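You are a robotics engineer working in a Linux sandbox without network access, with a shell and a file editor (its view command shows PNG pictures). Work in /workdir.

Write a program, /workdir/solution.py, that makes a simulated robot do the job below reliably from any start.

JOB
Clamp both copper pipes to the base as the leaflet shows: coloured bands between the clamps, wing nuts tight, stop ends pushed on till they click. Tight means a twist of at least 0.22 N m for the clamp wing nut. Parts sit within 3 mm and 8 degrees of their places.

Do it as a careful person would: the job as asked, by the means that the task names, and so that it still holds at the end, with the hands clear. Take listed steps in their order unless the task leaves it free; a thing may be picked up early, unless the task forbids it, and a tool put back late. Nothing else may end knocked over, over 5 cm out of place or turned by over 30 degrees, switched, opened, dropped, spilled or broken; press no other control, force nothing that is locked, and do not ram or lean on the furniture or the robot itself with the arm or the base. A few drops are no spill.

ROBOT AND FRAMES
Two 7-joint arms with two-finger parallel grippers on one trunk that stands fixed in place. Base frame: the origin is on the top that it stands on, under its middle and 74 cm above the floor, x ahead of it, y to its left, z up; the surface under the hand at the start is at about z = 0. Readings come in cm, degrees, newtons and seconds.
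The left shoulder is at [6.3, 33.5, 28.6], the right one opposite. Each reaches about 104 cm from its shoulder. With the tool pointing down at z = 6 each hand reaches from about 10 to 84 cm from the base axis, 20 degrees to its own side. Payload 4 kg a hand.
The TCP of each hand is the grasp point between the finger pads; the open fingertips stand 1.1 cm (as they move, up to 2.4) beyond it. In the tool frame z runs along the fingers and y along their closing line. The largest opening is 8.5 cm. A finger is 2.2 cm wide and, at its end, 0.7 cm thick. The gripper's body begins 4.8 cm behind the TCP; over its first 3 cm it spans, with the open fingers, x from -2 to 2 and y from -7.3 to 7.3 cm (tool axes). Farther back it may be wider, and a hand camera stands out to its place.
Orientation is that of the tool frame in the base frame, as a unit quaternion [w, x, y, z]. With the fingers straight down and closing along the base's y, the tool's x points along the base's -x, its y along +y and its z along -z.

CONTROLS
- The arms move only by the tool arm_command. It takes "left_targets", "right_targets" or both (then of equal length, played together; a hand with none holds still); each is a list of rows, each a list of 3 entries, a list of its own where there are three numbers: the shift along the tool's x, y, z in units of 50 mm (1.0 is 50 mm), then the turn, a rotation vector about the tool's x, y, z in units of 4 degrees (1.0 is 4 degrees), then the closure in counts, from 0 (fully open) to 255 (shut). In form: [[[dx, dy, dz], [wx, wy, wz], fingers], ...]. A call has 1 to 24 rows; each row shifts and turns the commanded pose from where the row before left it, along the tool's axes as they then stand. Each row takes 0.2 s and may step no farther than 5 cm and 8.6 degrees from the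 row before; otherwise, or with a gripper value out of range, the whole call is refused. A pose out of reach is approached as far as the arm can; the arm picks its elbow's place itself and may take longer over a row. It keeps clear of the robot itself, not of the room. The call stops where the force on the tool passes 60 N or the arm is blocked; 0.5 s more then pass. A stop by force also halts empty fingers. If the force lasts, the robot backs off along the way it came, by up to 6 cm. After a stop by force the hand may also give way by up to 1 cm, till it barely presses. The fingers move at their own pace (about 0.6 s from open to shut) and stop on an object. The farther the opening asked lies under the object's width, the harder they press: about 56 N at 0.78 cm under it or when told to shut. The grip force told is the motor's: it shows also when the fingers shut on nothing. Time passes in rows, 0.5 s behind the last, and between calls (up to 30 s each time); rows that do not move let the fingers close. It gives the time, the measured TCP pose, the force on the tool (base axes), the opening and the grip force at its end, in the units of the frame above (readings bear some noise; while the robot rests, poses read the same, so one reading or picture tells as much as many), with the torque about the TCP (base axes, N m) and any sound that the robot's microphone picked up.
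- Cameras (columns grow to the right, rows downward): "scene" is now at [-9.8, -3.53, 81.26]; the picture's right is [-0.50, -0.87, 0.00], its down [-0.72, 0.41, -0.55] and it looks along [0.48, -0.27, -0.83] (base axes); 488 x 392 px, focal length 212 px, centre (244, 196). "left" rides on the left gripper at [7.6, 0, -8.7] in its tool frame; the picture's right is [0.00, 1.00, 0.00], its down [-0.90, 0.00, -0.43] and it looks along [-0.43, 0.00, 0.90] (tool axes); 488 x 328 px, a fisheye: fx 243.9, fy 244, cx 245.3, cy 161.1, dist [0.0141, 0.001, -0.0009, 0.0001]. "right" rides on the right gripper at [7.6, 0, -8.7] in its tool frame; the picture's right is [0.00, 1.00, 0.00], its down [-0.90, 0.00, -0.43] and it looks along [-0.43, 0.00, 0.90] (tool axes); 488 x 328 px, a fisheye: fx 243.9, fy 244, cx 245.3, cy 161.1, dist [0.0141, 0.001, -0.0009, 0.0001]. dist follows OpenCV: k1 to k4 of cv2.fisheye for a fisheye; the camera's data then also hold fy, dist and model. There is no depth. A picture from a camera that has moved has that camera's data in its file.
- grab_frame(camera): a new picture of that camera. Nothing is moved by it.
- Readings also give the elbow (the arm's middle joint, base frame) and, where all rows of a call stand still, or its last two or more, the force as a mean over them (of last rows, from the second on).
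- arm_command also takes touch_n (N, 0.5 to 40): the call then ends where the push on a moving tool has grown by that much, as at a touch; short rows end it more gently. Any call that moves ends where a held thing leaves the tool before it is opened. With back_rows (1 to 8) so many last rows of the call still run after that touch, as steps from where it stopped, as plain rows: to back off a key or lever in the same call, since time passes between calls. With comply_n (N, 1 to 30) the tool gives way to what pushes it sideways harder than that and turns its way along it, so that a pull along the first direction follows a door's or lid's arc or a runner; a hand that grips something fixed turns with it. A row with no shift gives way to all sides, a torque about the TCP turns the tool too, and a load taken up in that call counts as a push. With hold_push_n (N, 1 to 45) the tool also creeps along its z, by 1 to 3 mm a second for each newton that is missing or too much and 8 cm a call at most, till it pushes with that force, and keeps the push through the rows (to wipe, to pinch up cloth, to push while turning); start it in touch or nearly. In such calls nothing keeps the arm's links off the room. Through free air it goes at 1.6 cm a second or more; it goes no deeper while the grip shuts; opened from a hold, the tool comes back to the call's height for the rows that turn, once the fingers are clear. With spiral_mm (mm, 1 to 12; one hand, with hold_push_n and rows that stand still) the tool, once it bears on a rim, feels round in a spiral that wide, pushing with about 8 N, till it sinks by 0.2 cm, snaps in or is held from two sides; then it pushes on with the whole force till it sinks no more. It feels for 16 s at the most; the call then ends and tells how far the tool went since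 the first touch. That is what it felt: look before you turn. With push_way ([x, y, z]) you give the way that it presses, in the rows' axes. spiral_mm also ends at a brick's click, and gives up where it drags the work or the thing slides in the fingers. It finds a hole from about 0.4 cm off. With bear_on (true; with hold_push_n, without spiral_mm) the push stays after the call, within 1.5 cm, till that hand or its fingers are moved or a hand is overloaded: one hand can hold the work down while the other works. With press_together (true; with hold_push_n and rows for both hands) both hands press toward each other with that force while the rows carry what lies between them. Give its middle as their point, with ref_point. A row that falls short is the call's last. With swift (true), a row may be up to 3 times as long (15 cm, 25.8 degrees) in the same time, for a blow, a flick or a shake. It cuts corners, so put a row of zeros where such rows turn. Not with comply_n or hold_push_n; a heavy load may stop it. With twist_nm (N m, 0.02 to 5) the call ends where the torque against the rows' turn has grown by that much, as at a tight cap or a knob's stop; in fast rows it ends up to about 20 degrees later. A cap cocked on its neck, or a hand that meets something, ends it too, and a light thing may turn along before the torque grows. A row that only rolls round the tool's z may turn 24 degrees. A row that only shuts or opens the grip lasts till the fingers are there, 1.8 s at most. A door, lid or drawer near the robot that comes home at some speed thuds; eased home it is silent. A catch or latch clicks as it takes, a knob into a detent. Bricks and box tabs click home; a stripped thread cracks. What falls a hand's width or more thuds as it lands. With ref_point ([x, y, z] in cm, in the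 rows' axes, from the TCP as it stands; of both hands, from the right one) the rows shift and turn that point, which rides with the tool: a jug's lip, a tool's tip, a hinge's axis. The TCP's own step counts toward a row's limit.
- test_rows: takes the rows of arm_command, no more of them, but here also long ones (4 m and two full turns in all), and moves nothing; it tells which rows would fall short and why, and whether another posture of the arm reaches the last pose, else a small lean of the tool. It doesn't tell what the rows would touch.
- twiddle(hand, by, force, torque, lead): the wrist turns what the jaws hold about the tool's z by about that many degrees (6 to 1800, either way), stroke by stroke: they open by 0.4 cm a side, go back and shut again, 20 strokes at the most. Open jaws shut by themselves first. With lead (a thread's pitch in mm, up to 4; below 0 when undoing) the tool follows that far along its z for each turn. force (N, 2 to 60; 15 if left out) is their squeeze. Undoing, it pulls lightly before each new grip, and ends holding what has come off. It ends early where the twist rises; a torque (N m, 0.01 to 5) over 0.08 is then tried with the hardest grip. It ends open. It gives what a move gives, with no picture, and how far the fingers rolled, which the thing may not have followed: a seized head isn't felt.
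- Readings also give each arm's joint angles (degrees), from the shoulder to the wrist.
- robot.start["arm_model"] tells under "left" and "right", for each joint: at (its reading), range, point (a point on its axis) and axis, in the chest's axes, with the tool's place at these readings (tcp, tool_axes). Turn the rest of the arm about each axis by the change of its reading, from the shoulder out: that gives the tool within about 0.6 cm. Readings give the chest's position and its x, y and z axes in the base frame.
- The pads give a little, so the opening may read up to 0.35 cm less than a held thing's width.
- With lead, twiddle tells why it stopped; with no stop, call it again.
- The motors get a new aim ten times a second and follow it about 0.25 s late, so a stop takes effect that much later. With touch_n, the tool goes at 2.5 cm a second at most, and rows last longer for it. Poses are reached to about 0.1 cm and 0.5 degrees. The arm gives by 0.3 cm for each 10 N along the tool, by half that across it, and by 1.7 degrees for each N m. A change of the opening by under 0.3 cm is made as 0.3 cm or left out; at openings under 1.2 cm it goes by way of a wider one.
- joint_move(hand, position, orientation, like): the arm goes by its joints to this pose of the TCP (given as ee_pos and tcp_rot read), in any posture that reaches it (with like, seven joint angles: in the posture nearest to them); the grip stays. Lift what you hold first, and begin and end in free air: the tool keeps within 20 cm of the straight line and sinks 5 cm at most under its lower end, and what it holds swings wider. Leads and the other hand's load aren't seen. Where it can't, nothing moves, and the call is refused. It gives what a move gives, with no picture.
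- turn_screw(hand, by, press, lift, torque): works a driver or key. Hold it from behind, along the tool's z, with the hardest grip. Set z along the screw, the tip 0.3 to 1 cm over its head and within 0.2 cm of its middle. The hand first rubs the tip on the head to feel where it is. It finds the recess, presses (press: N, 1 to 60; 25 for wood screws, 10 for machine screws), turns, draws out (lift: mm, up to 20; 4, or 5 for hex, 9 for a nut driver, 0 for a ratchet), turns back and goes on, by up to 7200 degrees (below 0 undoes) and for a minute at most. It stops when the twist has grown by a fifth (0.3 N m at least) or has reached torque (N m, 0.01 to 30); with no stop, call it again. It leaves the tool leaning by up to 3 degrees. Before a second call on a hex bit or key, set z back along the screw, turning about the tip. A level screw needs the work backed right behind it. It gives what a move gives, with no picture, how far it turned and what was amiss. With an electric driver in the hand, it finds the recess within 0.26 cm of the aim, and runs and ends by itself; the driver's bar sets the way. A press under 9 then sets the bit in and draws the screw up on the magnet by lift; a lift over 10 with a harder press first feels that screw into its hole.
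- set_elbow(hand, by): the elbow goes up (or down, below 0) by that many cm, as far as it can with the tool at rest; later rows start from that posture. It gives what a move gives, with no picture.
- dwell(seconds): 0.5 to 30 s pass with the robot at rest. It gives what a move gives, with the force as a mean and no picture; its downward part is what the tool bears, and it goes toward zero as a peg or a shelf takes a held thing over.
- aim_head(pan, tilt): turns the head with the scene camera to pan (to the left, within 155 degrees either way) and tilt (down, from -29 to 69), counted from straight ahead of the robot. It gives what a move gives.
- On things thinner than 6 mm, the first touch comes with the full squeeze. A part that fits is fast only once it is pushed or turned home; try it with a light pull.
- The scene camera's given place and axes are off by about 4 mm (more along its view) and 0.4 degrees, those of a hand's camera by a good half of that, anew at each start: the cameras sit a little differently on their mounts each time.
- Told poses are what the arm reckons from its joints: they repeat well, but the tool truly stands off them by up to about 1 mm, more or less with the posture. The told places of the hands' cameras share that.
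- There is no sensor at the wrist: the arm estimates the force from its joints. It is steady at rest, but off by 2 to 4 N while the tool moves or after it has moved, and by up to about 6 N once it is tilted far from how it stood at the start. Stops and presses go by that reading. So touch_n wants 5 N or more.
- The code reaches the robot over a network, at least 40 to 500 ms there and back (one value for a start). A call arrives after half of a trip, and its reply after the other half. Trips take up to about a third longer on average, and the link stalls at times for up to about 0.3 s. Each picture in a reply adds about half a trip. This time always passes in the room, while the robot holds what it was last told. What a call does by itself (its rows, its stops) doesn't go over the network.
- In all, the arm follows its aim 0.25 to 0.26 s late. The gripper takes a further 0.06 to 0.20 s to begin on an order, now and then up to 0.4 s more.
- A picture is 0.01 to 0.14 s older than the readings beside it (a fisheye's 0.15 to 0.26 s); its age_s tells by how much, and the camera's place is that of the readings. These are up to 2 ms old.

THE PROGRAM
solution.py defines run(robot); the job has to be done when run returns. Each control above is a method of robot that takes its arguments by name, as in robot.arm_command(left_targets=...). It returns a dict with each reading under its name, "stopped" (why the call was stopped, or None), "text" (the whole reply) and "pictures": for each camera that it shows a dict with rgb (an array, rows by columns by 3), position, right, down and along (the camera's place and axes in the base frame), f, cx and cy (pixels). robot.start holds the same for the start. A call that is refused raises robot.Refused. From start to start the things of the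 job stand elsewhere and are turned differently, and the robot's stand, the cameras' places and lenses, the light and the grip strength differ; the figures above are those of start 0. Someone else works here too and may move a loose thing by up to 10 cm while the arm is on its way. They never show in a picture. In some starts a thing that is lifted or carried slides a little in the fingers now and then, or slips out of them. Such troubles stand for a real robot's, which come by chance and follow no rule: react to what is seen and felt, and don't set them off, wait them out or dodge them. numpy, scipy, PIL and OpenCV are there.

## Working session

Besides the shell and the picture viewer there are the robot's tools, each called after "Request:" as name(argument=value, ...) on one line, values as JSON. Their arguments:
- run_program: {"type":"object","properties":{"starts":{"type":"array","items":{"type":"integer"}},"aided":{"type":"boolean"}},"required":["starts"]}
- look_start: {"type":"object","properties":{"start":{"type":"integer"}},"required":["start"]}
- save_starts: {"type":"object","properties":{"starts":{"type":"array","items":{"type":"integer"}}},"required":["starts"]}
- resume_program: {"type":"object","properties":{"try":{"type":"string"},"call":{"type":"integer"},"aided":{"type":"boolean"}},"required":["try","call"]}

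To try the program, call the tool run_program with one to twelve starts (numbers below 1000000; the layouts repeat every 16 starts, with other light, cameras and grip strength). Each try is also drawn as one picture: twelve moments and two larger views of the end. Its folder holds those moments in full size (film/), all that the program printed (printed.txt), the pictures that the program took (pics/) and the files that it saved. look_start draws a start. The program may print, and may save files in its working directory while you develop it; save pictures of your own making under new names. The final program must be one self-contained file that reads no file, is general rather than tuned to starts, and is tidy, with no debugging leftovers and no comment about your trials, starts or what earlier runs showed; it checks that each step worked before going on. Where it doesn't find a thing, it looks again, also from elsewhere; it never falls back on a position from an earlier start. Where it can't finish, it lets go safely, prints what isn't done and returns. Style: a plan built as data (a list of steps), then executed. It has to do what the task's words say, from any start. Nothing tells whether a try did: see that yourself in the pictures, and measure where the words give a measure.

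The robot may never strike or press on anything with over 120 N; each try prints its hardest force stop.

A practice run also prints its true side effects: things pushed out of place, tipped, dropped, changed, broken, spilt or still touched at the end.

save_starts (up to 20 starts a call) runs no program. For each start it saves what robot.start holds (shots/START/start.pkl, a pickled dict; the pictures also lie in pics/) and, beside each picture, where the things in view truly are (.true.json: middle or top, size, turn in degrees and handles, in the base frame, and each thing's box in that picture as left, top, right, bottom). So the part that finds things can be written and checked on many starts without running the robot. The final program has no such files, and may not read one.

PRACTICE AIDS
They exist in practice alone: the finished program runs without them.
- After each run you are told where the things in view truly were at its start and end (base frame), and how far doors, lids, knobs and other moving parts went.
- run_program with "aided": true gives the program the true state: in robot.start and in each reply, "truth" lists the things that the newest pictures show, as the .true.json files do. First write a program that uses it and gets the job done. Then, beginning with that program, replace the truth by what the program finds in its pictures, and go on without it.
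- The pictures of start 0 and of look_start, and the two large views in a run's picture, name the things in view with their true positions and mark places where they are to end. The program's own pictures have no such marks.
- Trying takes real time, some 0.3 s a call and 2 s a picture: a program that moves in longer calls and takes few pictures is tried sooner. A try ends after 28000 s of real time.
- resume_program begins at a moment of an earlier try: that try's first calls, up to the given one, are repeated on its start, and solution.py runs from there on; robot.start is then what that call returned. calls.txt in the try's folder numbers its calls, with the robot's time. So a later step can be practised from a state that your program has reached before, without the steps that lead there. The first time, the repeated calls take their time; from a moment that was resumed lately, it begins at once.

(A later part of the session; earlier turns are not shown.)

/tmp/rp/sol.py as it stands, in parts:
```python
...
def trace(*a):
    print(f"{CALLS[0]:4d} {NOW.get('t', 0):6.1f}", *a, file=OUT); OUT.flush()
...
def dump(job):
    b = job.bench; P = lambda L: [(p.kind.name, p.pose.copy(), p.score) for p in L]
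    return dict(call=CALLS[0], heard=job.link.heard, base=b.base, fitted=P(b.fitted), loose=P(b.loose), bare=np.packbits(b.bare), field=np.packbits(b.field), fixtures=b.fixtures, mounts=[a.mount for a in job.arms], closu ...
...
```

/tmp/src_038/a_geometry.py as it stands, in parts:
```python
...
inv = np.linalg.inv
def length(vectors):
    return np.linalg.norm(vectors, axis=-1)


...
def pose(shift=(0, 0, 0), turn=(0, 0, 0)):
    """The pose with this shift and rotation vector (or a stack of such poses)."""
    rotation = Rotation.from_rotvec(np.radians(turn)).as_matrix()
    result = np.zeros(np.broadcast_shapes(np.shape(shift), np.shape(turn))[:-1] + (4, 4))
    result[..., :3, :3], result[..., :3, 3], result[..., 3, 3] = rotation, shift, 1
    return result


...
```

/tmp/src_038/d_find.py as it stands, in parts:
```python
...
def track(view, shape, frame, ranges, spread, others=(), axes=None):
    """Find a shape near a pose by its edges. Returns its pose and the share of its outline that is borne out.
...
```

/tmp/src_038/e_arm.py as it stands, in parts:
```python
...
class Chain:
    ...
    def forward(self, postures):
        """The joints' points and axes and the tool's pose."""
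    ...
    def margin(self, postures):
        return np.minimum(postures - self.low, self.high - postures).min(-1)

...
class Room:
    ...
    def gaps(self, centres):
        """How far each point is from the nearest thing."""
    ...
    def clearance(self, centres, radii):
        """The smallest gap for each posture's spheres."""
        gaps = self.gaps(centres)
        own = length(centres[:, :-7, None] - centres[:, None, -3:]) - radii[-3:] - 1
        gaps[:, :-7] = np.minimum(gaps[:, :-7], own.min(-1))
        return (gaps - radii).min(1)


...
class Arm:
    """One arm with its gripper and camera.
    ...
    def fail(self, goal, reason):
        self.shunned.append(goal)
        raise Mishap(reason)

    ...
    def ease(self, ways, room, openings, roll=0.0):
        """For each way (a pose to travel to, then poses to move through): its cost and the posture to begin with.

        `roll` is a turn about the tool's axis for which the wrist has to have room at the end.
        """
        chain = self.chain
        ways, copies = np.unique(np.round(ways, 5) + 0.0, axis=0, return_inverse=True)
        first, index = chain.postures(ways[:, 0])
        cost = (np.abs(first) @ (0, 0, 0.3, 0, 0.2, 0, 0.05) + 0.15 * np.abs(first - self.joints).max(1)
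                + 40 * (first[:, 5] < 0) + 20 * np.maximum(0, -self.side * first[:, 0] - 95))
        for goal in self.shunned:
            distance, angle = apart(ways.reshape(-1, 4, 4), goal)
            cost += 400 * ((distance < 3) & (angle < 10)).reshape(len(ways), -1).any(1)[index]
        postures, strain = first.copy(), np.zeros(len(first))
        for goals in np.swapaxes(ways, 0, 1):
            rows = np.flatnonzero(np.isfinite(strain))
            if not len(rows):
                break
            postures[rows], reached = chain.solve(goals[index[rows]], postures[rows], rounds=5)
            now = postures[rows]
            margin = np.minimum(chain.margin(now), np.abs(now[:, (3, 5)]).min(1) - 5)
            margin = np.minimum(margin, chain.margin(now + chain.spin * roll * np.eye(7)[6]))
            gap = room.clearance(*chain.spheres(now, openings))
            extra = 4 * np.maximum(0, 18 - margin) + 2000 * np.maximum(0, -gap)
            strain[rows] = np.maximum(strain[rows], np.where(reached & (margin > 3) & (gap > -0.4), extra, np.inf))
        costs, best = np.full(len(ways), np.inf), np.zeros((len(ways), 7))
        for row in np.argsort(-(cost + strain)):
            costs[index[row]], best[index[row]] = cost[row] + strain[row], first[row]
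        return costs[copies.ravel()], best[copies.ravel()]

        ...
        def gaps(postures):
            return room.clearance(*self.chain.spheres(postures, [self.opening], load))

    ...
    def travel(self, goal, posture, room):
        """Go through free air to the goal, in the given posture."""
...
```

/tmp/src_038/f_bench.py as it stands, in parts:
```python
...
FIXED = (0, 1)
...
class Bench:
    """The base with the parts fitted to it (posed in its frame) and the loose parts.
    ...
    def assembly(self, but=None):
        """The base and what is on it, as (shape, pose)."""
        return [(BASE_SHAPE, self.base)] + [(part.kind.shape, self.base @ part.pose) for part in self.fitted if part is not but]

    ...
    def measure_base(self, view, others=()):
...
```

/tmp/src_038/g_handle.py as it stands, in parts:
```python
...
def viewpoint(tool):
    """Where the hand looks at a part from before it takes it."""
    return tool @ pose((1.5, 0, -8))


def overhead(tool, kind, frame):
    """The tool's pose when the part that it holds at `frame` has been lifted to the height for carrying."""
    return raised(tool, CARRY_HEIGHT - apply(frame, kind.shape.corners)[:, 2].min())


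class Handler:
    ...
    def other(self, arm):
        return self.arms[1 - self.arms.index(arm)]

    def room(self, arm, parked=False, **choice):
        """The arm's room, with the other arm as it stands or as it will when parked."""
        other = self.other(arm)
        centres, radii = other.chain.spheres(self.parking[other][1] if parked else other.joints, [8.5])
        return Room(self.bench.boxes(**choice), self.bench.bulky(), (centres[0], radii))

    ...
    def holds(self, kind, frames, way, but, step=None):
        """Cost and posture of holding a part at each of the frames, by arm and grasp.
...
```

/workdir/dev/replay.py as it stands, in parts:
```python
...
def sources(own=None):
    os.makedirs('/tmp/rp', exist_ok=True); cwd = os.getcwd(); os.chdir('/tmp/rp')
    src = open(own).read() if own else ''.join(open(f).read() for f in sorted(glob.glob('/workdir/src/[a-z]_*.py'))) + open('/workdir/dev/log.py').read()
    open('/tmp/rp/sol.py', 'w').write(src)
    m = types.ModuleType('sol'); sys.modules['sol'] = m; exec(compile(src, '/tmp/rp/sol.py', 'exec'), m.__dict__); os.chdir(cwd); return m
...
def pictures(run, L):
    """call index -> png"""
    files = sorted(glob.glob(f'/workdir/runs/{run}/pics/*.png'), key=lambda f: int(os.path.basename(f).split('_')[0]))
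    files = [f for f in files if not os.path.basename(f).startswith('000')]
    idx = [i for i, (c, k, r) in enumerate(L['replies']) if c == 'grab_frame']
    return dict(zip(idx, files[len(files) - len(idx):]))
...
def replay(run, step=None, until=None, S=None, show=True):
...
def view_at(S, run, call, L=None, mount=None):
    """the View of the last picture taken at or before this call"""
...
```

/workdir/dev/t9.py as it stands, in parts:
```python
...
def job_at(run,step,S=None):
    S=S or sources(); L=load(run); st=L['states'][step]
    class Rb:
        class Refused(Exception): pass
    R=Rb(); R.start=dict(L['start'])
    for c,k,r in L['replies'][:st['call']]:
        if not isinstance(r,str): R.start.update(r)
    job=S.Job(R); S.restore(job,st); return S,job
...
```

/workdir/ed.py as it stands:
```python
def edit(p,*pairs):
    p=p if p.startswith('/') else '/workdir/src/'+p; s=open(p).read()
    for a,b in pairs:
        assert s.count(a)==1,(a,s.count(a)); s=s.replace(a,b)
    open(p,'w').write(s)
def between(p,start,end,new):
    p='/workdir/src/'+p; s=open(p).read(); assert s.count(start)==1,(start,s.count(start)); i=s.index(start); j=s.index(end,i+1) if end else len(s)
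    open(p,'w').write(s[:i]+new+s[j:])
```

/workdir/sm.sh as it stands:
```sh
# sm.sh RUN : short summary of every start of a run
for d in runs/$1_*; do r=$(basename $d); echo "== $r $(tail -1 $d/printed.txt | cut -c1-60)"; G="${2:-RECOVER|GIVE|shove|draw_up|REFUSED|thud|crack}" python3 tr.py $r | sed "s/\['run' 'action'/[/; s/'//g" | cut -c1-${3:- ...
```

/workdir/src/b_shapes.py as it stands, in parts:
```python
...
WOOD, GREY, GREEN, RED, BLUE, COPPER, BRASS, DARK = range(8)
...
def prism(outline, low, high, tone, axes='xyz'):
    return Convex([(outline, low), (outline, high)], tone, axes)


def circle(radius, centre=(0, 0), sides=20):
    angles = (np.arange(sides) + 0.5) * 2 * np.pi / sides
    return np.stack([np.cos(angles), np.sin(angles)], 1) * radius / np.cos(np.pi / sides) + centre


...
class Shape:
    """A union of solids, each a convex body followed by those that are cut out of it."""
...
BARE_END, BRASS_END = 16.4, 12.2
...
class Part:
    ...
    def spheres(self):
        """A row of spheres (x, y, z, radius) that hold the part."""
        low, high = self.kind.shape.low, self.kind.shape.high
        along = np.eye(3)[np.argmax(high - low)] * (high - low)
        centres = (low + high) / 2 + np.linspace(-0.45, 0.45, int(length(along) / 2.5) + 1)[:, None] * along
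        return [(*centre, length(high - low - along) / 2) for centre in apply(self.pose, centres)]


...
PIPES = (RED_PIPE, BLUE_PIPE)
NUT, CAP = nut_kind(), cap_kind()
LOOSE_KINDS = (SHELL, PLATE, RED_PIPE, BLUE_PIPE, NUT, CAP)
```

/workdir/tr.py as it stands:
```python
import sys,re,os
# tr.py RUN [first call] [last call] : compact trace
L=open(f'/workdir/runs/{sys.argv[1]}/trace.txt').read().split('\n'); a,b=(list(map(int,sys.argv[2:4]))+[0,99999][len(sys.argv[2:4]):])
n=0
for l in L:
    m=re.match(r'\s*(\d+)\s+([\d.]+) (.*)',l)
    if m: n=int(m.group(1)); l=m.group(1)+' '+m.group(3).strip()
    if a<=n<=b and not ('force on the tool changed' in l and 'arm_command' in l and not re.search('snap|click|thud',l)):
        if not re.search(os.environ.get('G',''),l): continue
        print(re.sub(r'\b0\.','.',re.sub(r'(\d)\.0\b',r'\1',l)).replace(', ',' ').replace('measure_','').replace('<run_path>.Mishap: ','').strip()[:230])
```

```bash
cd /workdir; sh sm.sh 039 'STEP [456] |measure_fitted|reseat|measure_held|feel_in|measure_base' 150 | awk '/==/{print} /STEP 4/{p=1} /STEP 6/{p=0} p'; G='' python3 tr.py 039_start146 | awk '/STEP 10/{p=1} p' | head -70
```

```text
== 039_start144 Done.
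154 STEP 4 lay the red pipe in the shells cpu 34
169 held [-.05 -.02 -.03][.1 0 -.1] s0.99 at [31.2 -17.8 11.39]
169 base [.01 -.04 -.05][0 0 .1] s0.99 at [32.96 -17.88 -.02]
174 held [.02 -.01 .02][0 0 0] s0.98 at [31.17 -17.89 4.59]
174 base [-.01 -.01 .07][0 0 0] s0.98 at [32.95 -17.89 .05]
176 feel_in [.01 .05 .01][0 .2 .3] F[-1 0 -1] q[63 50 -1 78 1 51 25] cpu 5
180 base [.01 .03 -.08][0 0 0] s0.97 at [32.96 -17.86 -.03]
180 fitted True [.02 .03 0][0 0 .4] s0.99
180 STEP 5 lay the blue pipe in the shells cpu 41
199 held [-.27 .06 -.07][.6 3.2 .1] s0.91 at [34.82 -18.11 11.44]
199 base [.01 .02 0][0 0 0] s0.99 at [32.97 -17.84 -.02]
206 held [.05 -.04 -.1][.6 .6 -.2] s0.96 at [34.72 -17.81 4.69]
206 base [-.02 -.04 .08][0 0 0] s0.98 at [32.96 -17.88 .06]
211 feel_in [0 -.01 .06][-.2 .1 -.1] F[-2 -1 -2] q[32 31 1 127 8 23 51] cpu 5
215 base [.01 .02 -.08][0 0 0] s0.97 at [32.96 -17.86 -.02]
215 fitted True [-.09 -.01 0][0 0 0] s0.98
== 039_start146 Done.
161 STEP 4 lay the red pipe in the shells cpu 34
174 held [-.04 -.09 -.03][0 0 -.1] s0.93 at [26.35 6.89 11.43]
174 base [.01 .05 0][0 0 0] s0.98 at [28.08 6.9 -.02]
183 held [.02 .02 .01][0 0 0] s0.95 at [26.23 6.91 4.58]
183 base [-.01 -.02 .04][0 0 .2] s0.98 at [28.07 6.88 .01]
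189 feel_in [-.03 0 .03][.2 -.1 .1] F[0 0 -1] q[52 31 0 128 1 21 36] cpu 5
193 base [0 0 -.04][0 0 -.1] s0.95 at [28.07 6.88 -.03]
193 fitted True [-.02 -.05 0][-.2 0 .2] s0.98
193 STEP 5 lay the blue pipe in the shells cpu 41
208 held [-.02 -.02 -.01][.1 0 -.2] s0.97 at [29.93 6.91 11.4]
208 base [-.03 .04 .01][0 0 .1] s0.99 at [28.04 6.92 -.02]
213 held [0 -.05 -.06][-.1 -1 .2] s0.97 at [29.9 6.96 4.66]
213 base [.03 -.04 .07][0 0 -.1] s0.96 at [28.07 6.88 .05]
219 feel_in [0 .07 .07][.5 -.3 .1] F[0 2 0] q[46 32 -1 124 2 24 41] cpu 5
223 base [-.01 0 -.04][0 0 0] s0.97 at [28.06 6.88 .01]
223 fitted True [-.08 0 0][.2 0 0] s0.97
== 039_start151 Done.
159 STEP 4 lay the red pipe in the shells cpu 37
171 held [-.01 -.01 -.01][0 0 0] s0.92 at [31.06 21.57 11.38]
171 base [.27 .09 .04][0 0 .1] s1 at [33.11 21.66 -.02]
180 held [-.02 .02 -.01][-.1 0 .1] s0.89 at [31.34 21.69 4.61]
180 base [-.03 -.12 .07][0 0 0] s0.93 at [33.08 21.54 .05]
186 feel_in [.01 -.02 -.01][.3 -.2 .1] F[0 1 -1] q[40 32 1 130 24 30 30] cpu 5
190 base [.04 .11 -.07][0 0 0] s0.99 at [33.12 21.65 -.02]
190 fitted True [.02 -.15 0][.3 0 .2] s0.98
200 reseat done
204 base [-.01 -.08 0][0 0 0] s0.99 at [33.11 21.57 -.02]
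204 fitted True [.07 .05 0][.4 0 0] s0.98
204 STEP 5 lay the blue pipe in the shells cpu 45
220 held [-.05 -.02 -.04][.1 0 -.2] s0.96 at [34.94 21.59 11.42]
220 base [-.03 .02 -.02][0 0 .1] s1 at [33.08 21.59 -.04]
226 held [.01 .01 .01][.1 0 -.1] s0.92 at [34.86 21.6 4.58]
226 base [-.04 -.12 .09][0 0 0] s0.98 at [33.04 21.47 .05]
228 feel_in [.06 .01 .01][.2 .1 .2] F[1 -1 0] q[35 34 1 124 22 33 36] cpu 5
232 base [.05 .06 -.08][0 0 0] s0.99 at [33.09 21.54 -.03]
232 fitted True [-.08 -.08 0][.1 0 -.1] s0.97
240 reseat done
244 base [-.02 .01 .03][0 0 0] s0.98 at [33.07 21.55 0]
244 fitted True [-.07 -.05 0][0 0 -.2] s0.97
402 STEP 10 start a wing nut on stud 1 cpu 87
402 choose nut [17.9 34.3 1] up[-.9 0 -.4] .92
412 inspect right nut [18 34.3 1] up[-.9 0 -.4] .86 moved [.1 .9]
417 take right lean 40 open 3.89 q[35 71 -79 99 106 48 -55] stage [13 8 1]
419 held [-.02 .07 -.01][-1.1 0 1.8] s0.93 at [18.09 34.3 11.06]
426 set_down nut [13 8 1] up[-.9 0 -.4] .70
427 RECOVER no free way for the arm ['run' 'action' 'start_nut' 'fetch' 'take' 'approach' 'travel' 'path' 'fail']
430 STEP 10 start a wing nut on stud 1 cpu 96
430 choose nut [29.7 -24.1 1] up[-.9 0 -.4] .88
431 RECOVER no free way for the arm ['run' 'action' 'start_nut' 'fetch' 'take' 'approach' 'travel' 'path' 'fail']
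433 STEP 10 start a wing nut on stud 1 cpu 99
433 choose nut [29.7 -24.1 1] up[-.9 0 -.4] .88
443 inspect left nut [29.7 -24.2 1] up[-.9 0 -.4] .89 moved [.1 .2]
448 take left lean 0 open 3.89 q[66 53 -4 56 3 71 21] stage [6 -14 1] cpu 3
450 held [-.04 -.06 -.04][.5 0 -.5] s0.89 at [29.87 -24.12 10.99]
455 set_down nut [6 -14 1] up[-.9 0 -.4] .70
459 inspect left nut [5.9 -14.1 1] up[-.9 0 -.4] .88 moved [.2 .7]
464 take left lean 40 open 3.89 q[63 45 -3 90 -36 69 -45] stage [6 -14 0] cpu 3
466 held [-.08 .07 -.06][-.2 0 .2] s0.91 at [5.85 -14.2 11.14]
466 RECOVER no free way for the arm ['run' 'action' 'start_nut' 'fetch' 'set_down' 'go' 'travel' 'path' 'fail']
473 set_down nut [5.9 -14.1 1] up[-.9 0 -.4] .70
473 STEP 10 start a wing nut on stud 1 cpu 109
473 choose nut [13 8 1] up[-.9 0 -.4] .70
478 inspect left nut [13.1 7.9 1] up[-.9 0 -.4] .85 moved [.1 1.1]
484 * arm_command stopped in row 4 (left hand): the held thing left the tool; the comman
484 RECOVER stopped in row 4 (left hand): the held thing left the tool; the commanded pose is now the measured one ['run' 'action' 'start_nut' 'fetch' 'take' 'lift' 'move' 'play' 'send']
487 STEP 10 start a wing nut on stud 1 cpu 114
491 search wing nut True
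491 choose nut [11.5 9.5 1] up[-.9 0 -.4] .84
502 inspect right nut [11.6 9.4 1] up[-.9 0 -.4] .86 moved [.1 .6]
507 take right lean 40 open 3.89 q[80 58 -46 80 53 100 12] stage [12 9 0] cpu 4
509 held [-.05 -.09 -.04][.4 0 -.6] s0.89 at [11.55 9.31 11.09]
516 set_down nut [12 9 0] up[0 0 1] .70
521 inspect right nut [12 9.2 0] up[0 0 1] .81 moved [.2 .9]
528 take right lean 0 open 3.89 q[82 28 0 106 0 46 -37] final
531 held [.21 -.06 -.49][-.1 -.7 -.3] s0.87 at [27.86 .96 10.49]
531 base [-.07 .08 .09][0 0 -.3] s0.97 at [28.01 6.96 .02]
536 held [.02 -.03 .02][-.2 0 .3] s0.88 at [27.93 .97 6.19]
536 base [-.02 .05 .03][0 0 0] s0.98 at [27.99 7 .05]
539 feel_in [.01 0 .21][.3 -.1 .1] F[-1 0 0] q[67 32 16 113 -15 37 94] cpu 4
545 STEP 11 tighten the wing nut on stud 1 cpu 129
550 base [.05 -.08 -.11][0 0 .5] s0.99 at [28.04 6.92 -.07]
602 * arm_command stopped in row 6 (right hand): the torque grew by the amount asked; th
616 draw_up False free -.37 -.1 -.08 -.22 -.08 -.12 -.02 -.19 -.3 -.29 -.15 -.19 -.26 -.27 -.15 o1.57 q[70 33 18 114 -17 36 9]
625 * arm_command stopped in row 10 (right hand): the torque grew by the amount asked; t
630 draw_up True free -.21 .15 .15 .29 .19 .36 o1.65 q[58 32 2 113 -3 34 45]
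635 base [0 -.06 .01][0 0 -.4] s0.99 at [28.04 6.87 -.05]
635 fitted True [-.22 .18 0][0 -.1 13.4] s0.95
635 END cpu 131
```

```bash
cd /workdir; G='' python3 tr.py 039_start144 | awk '/STEP 10/{p=1} p' | head -30
```

```text
333 STEP 10 start a wing nut on stud 1 cpu 76
333 choose nut [35.1 6 1] up[-.9 0 -.4] .93
338 inspect right nut [35.1 5.8 1] up[-.9 0 -.4] .91 moved [.1 1.2]
344 take right lean 40 open 3.87 q[72 54 -1 70 30 87 39] stage [17 7 0]
346 held [-.09 -.01 -.07][-.7 0 .9] s0.87 at [35.13 5.77 11.15]
352 set_down nut [17 7 0] up[0 0 1] .70
356 inspect right nut [17.6 7.3 0] up[0 0 1] .77 moved [.6 1.5]
361 take right lean 0 open 3.87 q[72 28 -1 107 0 46 108] final
365 held [-.07 .01 -.05][.1 0 -.1] s0.94 at [33.06 -23.93 10.04]
365 base [-.01 .03 .06][0 0 -.1] s0.96 at [33 -17.89 .03]
374 held [0 .01 0][0 0 .1] s0.9 at [33.04 -23.84 6.23]
374 base [.02 -.03 -.01][0 0 -.1] s0.97 at [33.02 -17.92 .02]
378 feel_in [.04 -.04 -.04][-.2 .2 0] F[-2 0 -2] q[16 22 -2 134 1 25 116] cpu 4
384 STEP 11 tighten the wing nut on stud 1 cpu 86
393 base [-.14 .06 -.09][0 0 .2] s0.98 at [32.89 -17.86 -.07]
444 * arm_command stopped in row 11 (left hand): the torque grew by the amount asked; th
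448 draw_up True free -.08 .3 .36 .35 .58 o1.59 q[59 56 -12 61 12 64 -4]
453 base [.02 .15 -.05][0 0 -.2] s0.98 at [32.91 -17.72 -.12]
453 fitted True [.01 -.16 0][-.4 -.2 4.3] s0.96
453 END cpu 89
```

```bash
cd /workdir; cat > dev/t29.py <<'EOF'
import sys; sys.path.insert(0,'/workdir/dev')
from replay import *
S=sources(); np.set_printoptions(precision=1,suppress=True,linewidth=170)
_path=S.Arm.path; CASES=[]
def path(self,goal,room):
    try: return _path(self,goal,room)
    except S.Mishap:
        load=self.held.spheres() if self.held else ()
        P=np.linspace(self.joints,goal,15); c,r=self.chain.spheres(P,[self.opening],load)
        print('FAIL',self.name,'\n',self.joints,'\n',goal,'\n gaps',room.clearance(c,r),'\n which',(room.gaps(c)-r).argmin(1),len(r),'\n margin',self.chain.margin(P))
        print(self.chain.forward(P)[2][::2,:3,3].tolist().__repr__()[:0], np.round(self.chain.forward(P)[2][[0,7,14],:3,3]).tolist(), 'other', room.other[0][0])
        CASES.append((self.name,self.joints,goal,self.opening,list(load),room.boxes,room.to_bulky,room.other))
        raise
S.Arm.path=path
replay('039_start146',step=10,until=475,S=S,show=False)
pickle.dump(CASES,open('/tmp/cases.pkl','wb'))
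EOF
time python3 dev/t29.py
```

```text
FAIL right 
 [  87.5   54.   -21.8   78.7   36.5   89.7 -162.6] 
 [ 91.7  63.  -23.4  63.9  36.5  96.1  15.6] 
 gaps [ 1.4  1.3  1.2  1.1  1.1  1.   0.7  0.1 -0.2  0.4 -0.5 -1.2 -0.9  0.1  0.6] 
 which [24 24 24 24 24 24  4  4  4  4  5  5  5  5 27] 31 
 margin [12.4 25.1 26.4 25.9 25.5 25.  24.5 24.1 23.6 23.2 22.7 22.2 21.8 21.3 20.9]
 [[12.0, 9.0, 11.0], [9.0, 12.0, 9.0], [7.0, 14.0, 8.0]] other [28.  62.  38.8]
start a wing nut on stud 1: no free way for the arm
FAIL right 
 [  87.6   50.9  -21.8   77.4   35.4   93.2 -160.4] 
 [-39.9  36.7   0.1 133.7 -43.4  46.6 -10.1] 
 gaps [ 1.5 -1.4  2.6  2.6  2.2  2.8  2.5  2.4  2.6  2.7  2.7  2.5  2.4  2.6  2.7] 
 which [24 24 30  8  8 11 30 30 30 30 30 30 30 30 30] 31 
 margin [14.6 25.3 30.5 33.8 37.1 40.4 43.5 39.4 35.4 31.4 27.4 23.3 19.3 15.3 11.3]
 [[12.0, 9.0, 14.0], [25.0, -15.0, 9.0], [30.0, -32.0, 8.0]] other [28.  62.  38.9]
start a wing nut on stud 1: no free way for the arm
FAIL left 
 [ 63.1  45.2  -3.3  89.5 -36.2  68.9 -44.6] 
 [ 134.6   54.    27.3   87.7   27.6   68.5 -129.8] 
 gaps [ 2.5  2.5  2.   0.9  0.1 -0.3 -0.4 -2.3 -5.3 -8.2 -7.9 -6.9 -4.  -1.   2.1] 
 which [32 32 25 25 25 25 25 29 29 29 29 29 29 29 29] 33 
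 margin [48.1 48.1 48.2 48.2 48.2 48.2 48.3 48.3 48.3 48.4 48.4 48.4 48.5 45.5 40.4]
 [[8.0, -14.0, 13.0], [7.0, -7.0, 5.0], [5.0, -14.0, 12.0]] other [ 28.  -62.   38.8]
start a wing nut on stud 1: no free way for the arm
halt: end
real	0m23.659s
user	0m27.355s
sys	0m0.282s
```

```bash
cd /workdir; cat > dev/t30.py <<'EOF'
import sys,time; sys.path.insert(0,'/workdir/dev')
from t9 import *
np.set_printoptions(precision=1,suppress=True,linewidth=170)
S,job=job_at('039_start146',10); globals().update({k:v for k,v in S.__dict__.items() if not k.startswith('__') and k not in('job',)})
import os
if not os.path.exists('/tmp/hard.pkl'):
    rng=np.random.default_rng(1); cases=[]
    for a,arm in enumerate(job.arms):
        room=job.room(arm,True); Q=[]
        for i in range(40):
            at=pose((rng.uniform(3,22),rng.uniform(-28,28),0),Z*rng.uniform(0,360))@NUT.rests[1]
            if length(at[:2,3])<12: continue
            costs,P=job.holds(NUT,[at],lambda tool,at:[viewpoint(tool),tool,overhead(tool,NUT,at)],None)
            c=costs[0,a]; ok=np.flatnonzero(c<900); Q+=[P[0,a,g] for g in ok]
        print(len(Q))
        for i in range(40):
            p,q=rng.choice(len(Q),2,replace=False); cases.append((a,Q[p],Q[q] if i%4 else job.parking[arm][1]))
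    for c in pickle.load(open('/tmp/cases.pkl','rb')): cases.append((int(c[0]=='right'),c[1],c[2]))
    pickle.dump(cases,open('/tmp/hard.pkl','wb'))
cases=pickle.load(open('/tmp/hard.pkl','rb')); rooms=[job.room(arm,True) for arm in job.arms]
res=[]
for a,p,q in cases:
    arm=job.arms[a]; job.link.readings[arm.name+'_joint angles']=p; job.link.readings[arm.name+'_opening']=5.3; t=time.process_time()
    try: r=np.array(arm.path(q,rooms[a])); res.append((len(r),length(np.diff(r,axis=0)).sum()/length(q-p),time.process_time()-t))
    except Mishap: res.append((0,np.nan,time.process_time()-t))
res=np.array(res); print('solved',(res[:,0]>0).sum(),'of',len(res),'stops',np.bincount(res[:,0].astype(int)),'detour mean/max',np.nanmean(res[:,1]).round(2),np.nanmax(res[:,1]).round(2),'cpu mean/max',res[:,2].mean().round(1),res[:,2].max().round(1)); print(res[-3:].tolist())
EOF
time python3 dev/t30.py
```

```text
106
113
solved 77 of 83 stops [ 6  0 50 27] detour mean/max 1.0 1.04 cpu mean/max 0.1 1.0
[[0.0, nan, 0.9819338750000011], [0.0, nan, 0.9518434810000009], [0.0, nan, 0.8787468679999986]]
real	0m13.361s
user	0m13.453s
sys	0m0.069s
```

```bash
cd /workdir; cat > e1.py <<'EOF'
from ed import *
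between('e_arm.py',"    def path(self, goal, room):","    def travel(self",'''    def path(self, goal, room):
        """Postures from the present one to the goal, straight lines between which keep clear of the room.

        Routes grow from both ends toward the same random postures till two of them meet.
        """
        start, chance = self.joints, np.random.default_rng(0)
        load = self.held.spheres() if self.held else ()

        def gaps(postures):
            return room.clearance(*self.chain.spheres(postures, [self.opening], load))

        def advance(here, there):
            """The last free posture on the line from here to there."""
            line = np.linspace(here, there, int(np.abs(there - here).max() // 3) + 3)
            near_ends = ends + cdist(line, [start, goal], 'chebyshev') / 25
            free = (self.chain.margin(line) > 0) & (gaps(line) > np.minimum(2.0, near_ends.min(1) - 0.6))
            return line[np.argmin([*free[1:], False])]

        def shortened(route):
            far = next(i for i in range(len(route) - 1, 0, -1) if i == 1 or (advance(route[0], route[i]) == route[i]).all())
            return [route[0], route[-1]] if far == len(route) - 1 else [route[0], *shortened(route[far:])]

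        ends = gaps(np.array([start, goal]))
        trees = [[start]], [[goal]]
        for size in np.linspace(0, 1, 1500) ** 0.4:
            via = start + chance.random() * (goal - start) + size * chance.normal((0, -15, 0, 0, 0, 0, 0), (30, 22, 15, 30, 22, 38, 60))
            for tree in trees:
                route = tree[np.argmin(length([route[-1] for route in tree] - via))]
                tree.append([*route, advance(route[-1], via)])
            if (trees[0][-1][-1] == trees[1][-1][-1]).all():
                return shortened(trees[0][-1] + trees[1][-1][-2::-1])
        self.fail(self.chain.forward(goal)[2][0], 'no free way for the arm')

''')
EOF
python3 e1.py; time python3 dev/t30.py
```

```text
solved 81 of 83 stops [ 2  0 50 26  2  2  0  1] detour mean/max 1.06 3.21 cpu mean/max 0.2 5.0
[[5.0, 1.0978059614700875, 0.4533867600000008], [3.0, 1.1370400025217355, 0.2674853810000002], [7.0, 3.206651796354418, 3.5727324530000004]]
real	0m19.542s
user	0m19.412s
sys	0m0.035s
```

```bash
cd /workdir; cat >> dev/t30.py <<'EOF'
print('detours',np.sort(res[:,1])[-14:].round(2).tolist())
for (a,p,q),r in zip(cases,res):
    if r[0]==0 or r[1]>1.6:
        arm=job.arms[a]; c,rr=arm.chain.spheres(np.linspace(p,q,12),[5.3]); print(a,p.round(),q.round(),r,'\n  ',rooms[a].clearance(c,rr),(rooms[a].gaps(c)-rr).argmin(1), arm.chain.forward([p,q])[2][:,:3,3].round().tolist())
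EOF
python3 dev/t30.py
```

```text
solved 81 of 83 stops [ 2  0 50 26  2  2  0  1] detour mean/max 1.06 3.21 cpu mean/max 0.2 4.7
[[5.0, 1.0978059614700875, 0.4335759939999999], [3.0, 1.1370400025217355, 0.24658664999999935], [7.0, 3.206651796354418, 3.133107599999999]]
detours [1.02, 1.02, 1.03, 1.03, 1.04, 1.05, 1.07, 1.1, 1.1, 1.14, 2.82, 3.21, nan, nan]
0 [141.  74.  80.  95. -41.  52. -56.] [75. 58. -1. 53. -0. 84. -4.] [0.  nan 4.3] 
   [ 1.   1.7 -0.5 -2.6 -4.8 -7.  -6.3 -5.5 -4.4 -2.2  0.8  3.4] [25 26 26 28 28 27 27 24 24 24 24 30] [[15.0, -19.0, 10.0], [20.0, -22.0, 10.0]]
0 [139.  41.  -0. 117.  20.  61.  11.] [ 88.  35.   2. 100.  15.  34. -54.] [5.  2.8 3.2] 
   [ 0.8 -0.8 -3.  -3.2 -4.  -4.7 -6.7 -5.4 -4.2 -1.3  2.   2.7] [ 2 15 14 15 15 26 25 25 25 25 25 30] [[-5.0, 12.0, 8.0], [14.0, -19.0, 11.0]]
0 [ 87.  54. -23.  87.  44.  82.  18.] [137.  74.  80.  93. -33.  75. -89.] [0.  nan 4.7] 
   [ 1.5 -0.4 -2.  -4.9 -7.7 -7.9 -6.8 -4.  -2.3 -1.3  0.3  1.2] [26 23 23 27 27 27 27 28 28 26 26 15] [[13.0, -9.0, 8.0], [15.0, -8.0, 10.0]]
0 [ 63.  45.  -3.  90. -36.  69. -45.] [ 135.   54.   27.   88.   28.   68. -130.] [7.  3.2 3.1] 
   [ 2.5  2.5  1.2 -0.  -0.6 -0.7 -4.2 -7.9 -7.7 -5.7 -1.8  2.1] [30 30  8  8  8 14 27 27 27 27 27 27] [[8.0, -14.0, 13.0], [5.0, -14.0, 12.0]]
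```

```bash
cd /workdir; cat > e1.py <<'EOF'
from ed import *
edit('e_arm.py',("20 * np.maximum(0, -self.side * first[:, 0] - 95))","20 * np.maximum(0, np.abs(first[:, 0]) - 95))"))
EOF
python3 e1.py; python3 - <<'EOF'
import json,glob
for f in sorted(glob.glob('/workdir/shots/*/pics/*scene*.true.json')+glob.glob('/workdir/shots/*/*scene*.true.json'))[:1]:
    j=json.load(open(f)); j=j if isinstance(j,list) else j.get('things',j)
    for t in j:
        if any(w in t['name'] for w in ('pipe','base','shell')): print({k:v for k,v in t.items() if k!='box'})
EOF
cat > dev/t31.py <<'EOF'
import sys,re; sys.path.insert(0,'/workdir/dev')
from t9 import *
S=sources(); globals().update({k:v for k,v in S.__dict__.items() if not k.startswith('__')})
def piece(r,a,b,t): return Shape([prism(circle(r),a,b,t,'yzx')])
OUTS=[]
for run in sorted(os.path.basename(d) for d in glob.glob('/workdir/runs/03[79]_*')):
    L=load(run); P=pictures(run,L); st=L['states'][7]; K={k.name:k for k in LOOSE_KINDS}
    a,b=L['states'][6]['call'],L['states'][8]['call']; res={}
    calls=[a]+[int(l.split()[0]) for l in open(f'/workdir/runs/{run}/trace.txt') if 'measure_fitted' in l and a<int(l.split()[0])<=b]
    for call in calls:
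        v=view_at(S,run,call,L); bench=Bench(); state=L['states'][min(s for s in L['states'] if L['states'][s]['call']>=call)]
        bench.base=state['base']; bench.fitted=[Part(K[k],T) for k,T,c in state['fitted']]
        try: bench.measure_base(v)
        except Mishap: continue
        for p in bench.fitted:
            if p.kind not in PIPES: continue
            nominal=p.pose.copy(); nominal[1,3]=0; f=bench.base@nominal; others=bench.assembly(but=p)
            for name,shape in (('band',piece(1.12,-3,3,RED)),('bare',piece(1.1,12,BARE_END,COPPER)),('brass',Shape(*[[prism(circle(r),lo,hi,BRASS,'yzx')] for r,lo,hi in ((1.38,-10.8,-9.9),(1.25,-12.2,-10.8))]))):
                rest=[(piece(1.09,-9.9,13 if name=='bare' else 16.3,COPPER),f)]
                try: g,s=track(v,shape,f,[(0.45,.15)]+[FIXED]*5,(.3,.1,0,0,0,0),others+rest)
                except Exception as e: continue
                if s>.8: res.setdefault((p.kind.name[:3],name),[]).append(round((inv(f)@g)[0,3],2))
    print(run[-8:],*[f'{k[0]} {k[1]} {np.array(x).tolist()}' for k,x in sorted(res.items())],sep=' | '); sys.stdout.flush()
EOF
time python3 dev/t31.py
```

```text
{'name': 'clamp shell', 'centre': [12.1, -13.3, 0.9], 'size': [3.0, 6.7, 1.8], 'yaw': 170.0, 'tilt': 0, 'foot_top_z': [0.0, 1.8]}
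{'name': 'clamp shell', 'centre': [21.2, 11.6, 0.9], 'size': [3.0, 6.7, 1.8], 'yaw': -66.0, 'tilt': 180, 'foot_top_z': [0.0, 1.8]}
{'name': 'clamp shell', 'centre': [33.4, -55.0, 0.9], 'size': [3.0, 6.7, 1.8], 'yaw': -123.0, 'tilt': 0, 'foot_top_z': [0.0, 1.8]}
{'name': 'clamp shell', 'centre': [15.3, -42.8, 0.9], 'size': [3.0, 6.7, 1.8], 'yaw': -63.0, 'tilt': 180, 'foot_top_z': [0.0, 1.8]}
{'name': 'red banded pipe', 'centre': [45.6, -2.4, 1.9], 'size': [2.5, 2.9, 28.6], 'yaw': -96.0, 'tilt': 90, 'foot_top_z': [0.6, 3.1]}
{'name': 'blue banded pipe', 'centre': [47.8, -38.0, 1.9], 'size': [2.5, 2.9, 28.6], 'yaw': -110.0, 'tilt': 90, 'foot_top_z': [0.6, 3.1]}
{'name': 'pipe stop end', 'centre': [14.6, -5.9, 1.5], 'size': [3.0, 3.0, 2.8], 'yaw': 73.0, 'tilt': 90, 'foot_top_z': [0.0, 3.1]}
{'name': 'pipe stop end', 'centre': [17.3, -29.1, 1.5], 'size': [3.0, 3.0, 2.8], 'yaw': 124.0, 'tilt': 90, 'foot_top_z': [0.0, 3.1]}
{'name': 'blue pipe holder', 'centre': [47.7, -38.3, 0.8], 'size': [15.0, 4.4, 1.6], 'yaw': -110.0, 'tilt': 0, 'foot_top_z': [0.0, 1.6]}
{'name': 'red pipe holder', 'centre': [45.6, -2.1, 0.8], 'size': [15.0, 4.4, 1.6], 'yaw': -96.0, 'tilt': 0, 'foot_top_z': [0.0, 1.6]}
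{'name': 'pipe run leaflet', 'centre': [67.2, -21.6, 13.3], 'size': [42.0, 19.3, 26.5], 'yaw': -94.0, 'tilt': 0, 'foot_top_z': [0.0, 26.5]}
start126 | blu band [-0.04, -0.13, -0.12] | blu bare [0.36, 0.15] | red band [-0.01, 0.03, 0.04] | red bare [0.45]
start128 | blu band [-0.03, -0.03, 0.07] | blu bare [0.19, 0.12, 0.25] | blu brass [-0.15, -0.09] | red band [-0.01, 0.0, -0.12] | red brass [0.13, 0.04, 0.12]
start129 | blu band [0.05, 0.11, 0.03] | blu bare [0.41] | blu brass [0.25] | red band [-0.09, -0.17, -0.08] | red bare [-0.21, -0.3]
start130 | blu band [0.09, -0.02, 0.05] | blu bare [0.43] | red band [-0.11, 0.02, -0.06] | red bare [0.16, 0.1] | red brass [-0.22]
start131 | blu band [-0.04, -0.02, 0.02] | blu bare [0.17] | blu brass [0.04, 0.03] | red band [0.06, 0.04, -0.03] | red bare [0.1, 0.03]
start132 | blu band [-0.04, -0.06, -0.04] | blu bare [0.15, -0.03] | blu brass [-0.14] | red band [-0.09, -0.1, -0.08] | red bare [0.05] | red brass [-0.01]
start135 | blu band [0.13, -0.04, 0.03] | blu brass [0.29, 0.19] | red band [0.04, 0.25, 0.11] | red bare [-0.0, -0.12, -0.1]
start136 | blu band [0.01, 0.11, 0.06] | blu bare [0.25] | blu brass [0.06, 0.04] | red band [0.04, -0.04, 0.04] | red bare [0.36, 0.27] | red brass [-0.07, 0.12]
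start138 | blu band [-0.01, -0.06, 0.08] | blu bare [0.21, 0.16, 0.25] | blu brass [-0.16] | red band [-0.06, -0.02, -0.15] | red brass [-0.14, -0.1]
start139 | blu band [0.02, -0.12, -0.11] | blu bare [0.28, 0.12] | blu brass [-0.14, 0.0] | red band [0.03, 0.11, 0.15] | red bare [0.41] | red brass [0.13, 0.08]
start140 | blu band [0.03, 0.03, 0.09] | blu bare [0.46] | red band [-0.08, -0.06, -0.1] | red bare [0.03, -0.18]
start142 | blu band [0.1, 0.17, 0.07] | blu bare [0.08] | blu brass [0.21, 0.36, 0.26] | red band [-0.07, -0.1, -0.01] | red bare [-0.01, -0.17, -0.06]
start144 | blu band [-0.01, -0.06, 0.02] | blu bare [0.19, 0.12, 0.07] | blu brass [-0.09] | red band [-0.07, -0.06, -0.17] | red brass [-0.02]
start146 | blu band [-0.02, 0.0, -0.0] | blu bare [0.33] | blu brass [0.02] | red band [-0.07, -0.06, -0.06] | red bare [0.23, 0.13] | red brass [-0.18, -0.17]
start151 | blu band [0.1, 0.06, 0.07] | blu bare [0.29] | blu brass [0.13, 0.18] | red band [0.06, 0.11, 0.07] | red bare [0.1, 0.01] | red brass [-0.05]
real	0m59.021s
user	1m2.236s
sys	0m0.076s
```

```bash
cd /workdir; sh sm.sh 037 'STEP 1[5-9] |measure_fitted|feel_in|shove' 140 | awk '/==/{print} /STEP 15/{p=1} /STEP 19/{p=0} p' | grep -v STEP | grep -v 'fitted True \[[-.0-9 ]* 0 0\]\[0 0' | cut -c1-110 | head -90
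```

```text
== 037_start126 Done.
620 feel_in [.03 1.44 .14][0 -.1 -.3] F[0 -2 3] q[-30 30 -7 138 -17 17 131] cpu 3
630 shove True 39.5:7/-2 39:6/-2 38.8:9/-2 38.7:15/-4 38.4:18/-7 38.1:21/-10 37.9:24/-14 37.5:24/-15 37.1:27/-
641 fitted True [-.06 .2 0][.2 0 .1] s0.9
676 feel_in [-.01 -1.36 -.07][-.3 .1 -.4] F[-1 0 1] q[57 49 -2 86 11 59 23] cpu 4
686 shove True 4.7:-6/-1 4.7:-10/-0 5.3:-8/0 5.3:-13/0 5.5:-18/2 5.6:-21/3 5.8:-24/8 6:-27/10 6.6:-25/12 6.4:-
698 fitted True [-.08 -.04 0][.1 -.1 .5] s0.82
== 037_start128 Done.
645 feel_in [.02 1.61 0][0 .1 -.2] F[-1 2 -1] q[51 38 -2 111 3 31 35] cpu 4
655 shove True -.6:8/-0 -.7:12/-0 -1.2:9/-1 -1.3:14/-1 -1.4:18/-1 -1.5:22/-4 -1.7:27/-6 -1.8:31/-9 -2.4:29/-10
666 fitted True [-.12 .18 0][0 .2 -.2] s0.79
716 feel_in [-.04 -1.4 .01][-.1 .4 -.1] F[0 3 -2] q[-3 29 1 136 0 16 93] cpu 4
724 shove True -35:-6/3 -34.7:-7/3 -34.6:-13/4 -34.3:-17/8 -34:-20/10 -33.6:-20/13 -33.2:-20/13 -33.4:2/10
735 fitted True [-.14 -.13 0][-.3 .1 -.8] s0.81
== 037_start129 Done.
634 feel_in [-.02 .83 .09][.6 .3 .5] F[1 3 -2] q[-12 28 -1 141 4 11 97] cpu 4
639 shove True 38.1:10/-4 37.9:18/-5 37.6:21/-9 37.1:18/-9 37.1:3/-9
650 fitted True [-.07 .06 0][.3 .1 .5] s0.76
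683 feel_in [-.04 -1.44 -.01][-.3 0 .1] F[1 2 1] q[52 42 0 100 0 38 37] cpu 4
691 shove True 4.5:-4/2 4.7:-8/3 4.9:-11/3 5:-16/3 5.1:-20/4 5.5:-20/6 5.7:-24/6 5.7:1/6
703 fitted True [-.16 -.42 0][-.1 .3 -.3] s0.78
== 037_start130 Done.
670 feel_in [.01 1.51 .09][.5 0 -.2] F[1 0 0] q[-4 35 -6 136 -27 29 112] cpu 3
679 shove True 24.1:11/-2 23.6:6/-2 23.4:12/-4 23.2:17/-6 22.9:21/-10 22.7:24/-13 22.4:29/-16 21.8:22/-17 22:3
689 fitted True [-.17 .15 0][.4 19.8 .3] s0.82
724 feel_in [-.02 -1.44 -.01][.1 -.2 0] F[0 2 -1] q[51 37 -2 118 16 38 23] cpu 4
733 shove True -10.1:-5/0 -9.9:-9/0 -9.8:-12/0 -9.7:-16/1 -9.5:-21/3 -9.4:-24/4 -9.2:-27/6 -8.6:-26/7 -8.7:0/7
743 fitted True [-.04 -.28 0][-.2 .3 -1.3] s0.89
== 037_start131 Done.
673 feel_in [-.05 1.89 -.12][0 .1 -.1] F[1 -3 0] q[-4 33 -1 134 3 31 89] cpu 4
682 shove True 34.1:6/0 33.7:6/-1 33.5:11/-1 33.2:15/-3 33:17/-7 32.6:20/-10 32.3:22/-13 32:26/-14 32:0/-13
693 fitted True [-.18 .26 0][0 19.9 -.6] s0.85
731 feel_in [.2 -.74 .3][-1.2 .5 -.1] F[-1 -10 -6] q[58 44 -4 98 13 53 20] cpu 4
742 shove False .8:-13/9 .8:-21/10 1:-21/13 1.1:-25/17 1.3:-29/20 1.4:-33/23 1.6:-37/26 1.7:-39/28 1.8:-37/30 
753 fitted True [-.12 -.67 0][-.1 0 -1.1] s0.81
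770 shove True -3.6:-10/0 -3.5:-17/2 -3.4:-20/4 -3.2:-25/9 -3:-29/13 -2.6:-28/16 -2.4:-33/16 -2.6:-4/14
780 fitted True [-.1 -.21 0][.1 0 .1] s0.9
== 037_start132 Done.
687 feel_in [-.03 1.18 -.02][.2 .2 .5] F[-2 -4 -2] q[52 38 -3 111 3 32 32] cpu 3
695 shove True -1.1:3/-1 -1.3:8/-2 -1.5:11/-2 -1.5:16/-2 -1.7:22/-4 -2:20/-5 -2.4:20/-5 -2.4:-1/-5
706 fitted True [.03 .3 0][-.1 .2 -.4] s0.9
774 feel_in [.03 -1.81 -.07][0 0 .1] F[-1 0 3] q[17 32 7 135 36 20 46] cpu 4
783 shove True -34.8:-2/1 -34.6:-6/1 -34.2:-8/2 -34:-10/2 -33.8:-15/4 -33.6:-17/5 -33.2:-17/6 -32.8:-18/6 -32.
794 fitted True [-.11 -.05 0][0 .1 .1] s0.88
== 037_start135 Done.
777 feel_in [-.03 1.61 .14][.1 -.1 .3] F[-2 0 1] q[-39 33 -9 135 -23 23 141] cpu 3
787 shove True 39.7:6/-1 39.6:11/-1 39:11/-2 38.9:16/-2 38.7:19/-4 38.5:23/-7 38.2:25/-10 38:28/-13 37.4:23/-1
799 fitted True [-.13 .28 0][0 .1 .5] s0.86
895 RECOVER the stop end does not go to its place [ push_on feel_in]
910 fitted False [0 0 0][0 0 0] s0.66
918 fitted False [0 0 0][0 0 0] s0.59
926 fitted False [0 0 0][0 0 0] s0.59
966 feel_in [.05 -1.71 .05][0 .2 0] F[-2 -2 3] q[49 43 -4 98 3 39 40] cpu 3
976 shove True 4.8:-7/2 5:-9/2 5.4:-10/2 5.5:-15/2 5.6:-20/3 5.7:-24/6 5.9:-26/9 6.3:-28/15 6.7:-26/15 6.7:-2/
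988 fitted True [-.06 -.27 0][.1 -.3 -.3] s0.87
== 037_start136 Done.
641 feel_in [-.07 1.53 -.06][.6 0 0] F[-1 1 0] q[52 38 -3 110 3 32 34] cpu 4
649 shove True -1.1:6/-1 -1.4:8/-1 -1.7:10/-1 -1.8:16/-2 -1.9:20/-3 -2.1:25/-5 -2.6:21/-7 -2.7:-1/-7
660 fitted True [-.02 .45 0][-.1 0 -1.9] s0.94
708 feel_in [.01 -1.45 .03][.2 .1 .1] F[-1 4 0] q[16 32 7 135 36 20 46] cpu 4
717 shove False -35.1:-3/1 -34.8:-7/1 -34.6:-11/2 -34.4:-16/3 -34.2:-19/6 -33.9:-21/9 -33.7:-25/11 -33.5:-28/1
728 fitted True [-.17 -.78 0][-.1 .2 .6] s0.92
750 shove True -37.7:-8/1 -37.7:-13/2 -37.5:-17/5 -37.3:-20/7 -37.2:-24/9 -36.9:-25/14 -36.5:-26/14 -36.3:-30/
764 fitted True [-.2 -.27 0][.2 .2 -.2] s0.93
== 037_start138 Done.
693 feel_in [.05 1.22 -.05][-.4 .1 .1] F[-2 -2 -1] q[54 38 2 114 14 40 27] cpu 4
702 shove True 8.4:4/1 8.3:7/0 8.1:10/-0 8:14/-1 7.8:17/-3 7.6:18/-4 7.2:20/-6 7:23/-6 7.1:-2/-5
712 fitted True [-.13 .13 0][.3 0 1.4] s0.81
750 feel_in [-.05 -.67 .11][-2.4 1.4 -.4] F[1 0 2] q[22 30 4 133 0 19 70] cpu 3
758 shove False -24.5:-9/2 -24.4:-15/3 -24.2:-19/5 -23.9:-23/8 -23.7:-26/11 -23.5:-29/13 -23.2:-31/17 -23.3:-1
769 fitted True [-.21 -.61 0][-.2 .1 -2.4] s0.78
791 shove True -27.9:-7/4 -27.8:-10/6 -27.7:-18/6 -27.5:-20/9 -27.3:-23/12 -27:-26/15 -26.8:-30/18 -26.3:-29/1
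804 fitted True [-.2 -.11 0][0 .1 -.7] s0.82
== 037_start139 Done.
659 feel_in [.04 1.17 .02][-.1 .2 .3] F[1 1 2] q[-36 32 -9 136 -24 22 141] cpu 4
665 shove True 38.9:9/-1 38.9:15/-2 38.7:17/-3 38.3:17/-5 38:20/-6 38:-2/-5
677 fitted True [.02 .34 0][.2 .2 .4] s0.91
727 feel_in [-.08 -1.47 .07][-.2 .2 0] F[1 1 1] q[57 50 -2 85 11 59 24] cpu 4
736 shove True 5.2:-4/2 5.4:-7/2 5.6:-10/2 5.7:-14/3 5.8:-18/3 6:-21/5 6.1:-25/7 6.7:-23/8 6.7:2/8
748 fitted True [-.07 -.1 0][0 .1 .3] s0.86
== 037_start140 Done.
706 feel_in [.02 1.32 -.01][-.2 -.2 -.2] F[2 -2 -1] q[16 34 0 131 -9 33 -98] cpu 3
713 shove True 23.8:5/-4 23.4:6/-3 23.2:13/-5 23:19/-7 22.6:18/-7 22.4:21/-8 22.4:-2/-8
723 fitted True [-.1 .17 0][.3 -20.3 -.1] s0.83
755 feel_in [.01 -1.72 .05][-.4 .2 .2] F[0 1 2] q[43 31 0 128 1 20 47] cpu 3
764 shove True -10.5:-6/1 -10.3:-9/2 -9.8:-6/2 -9.7:-12/2 -9.7:-18/3 -9.4:-22/5 -9.2:-22/7 -8.8:-24/7 -8.8:2/7
775 fitted True [-.13 -.22 0][-.2 0 0] s0.86
== 037_start142 Done.
631 feel_in [.07 1.31 .01][.1 0 0] F[2 -2 0] q[-35 32 -7 135 -24 22 143] cpu 4
638 shove True 39.2:4/-0 38.8:6/-1 38.7:11/-1 38.5:15/-3 38.1:14/-5 37.7:15/-5 37.8:-4/-4
```

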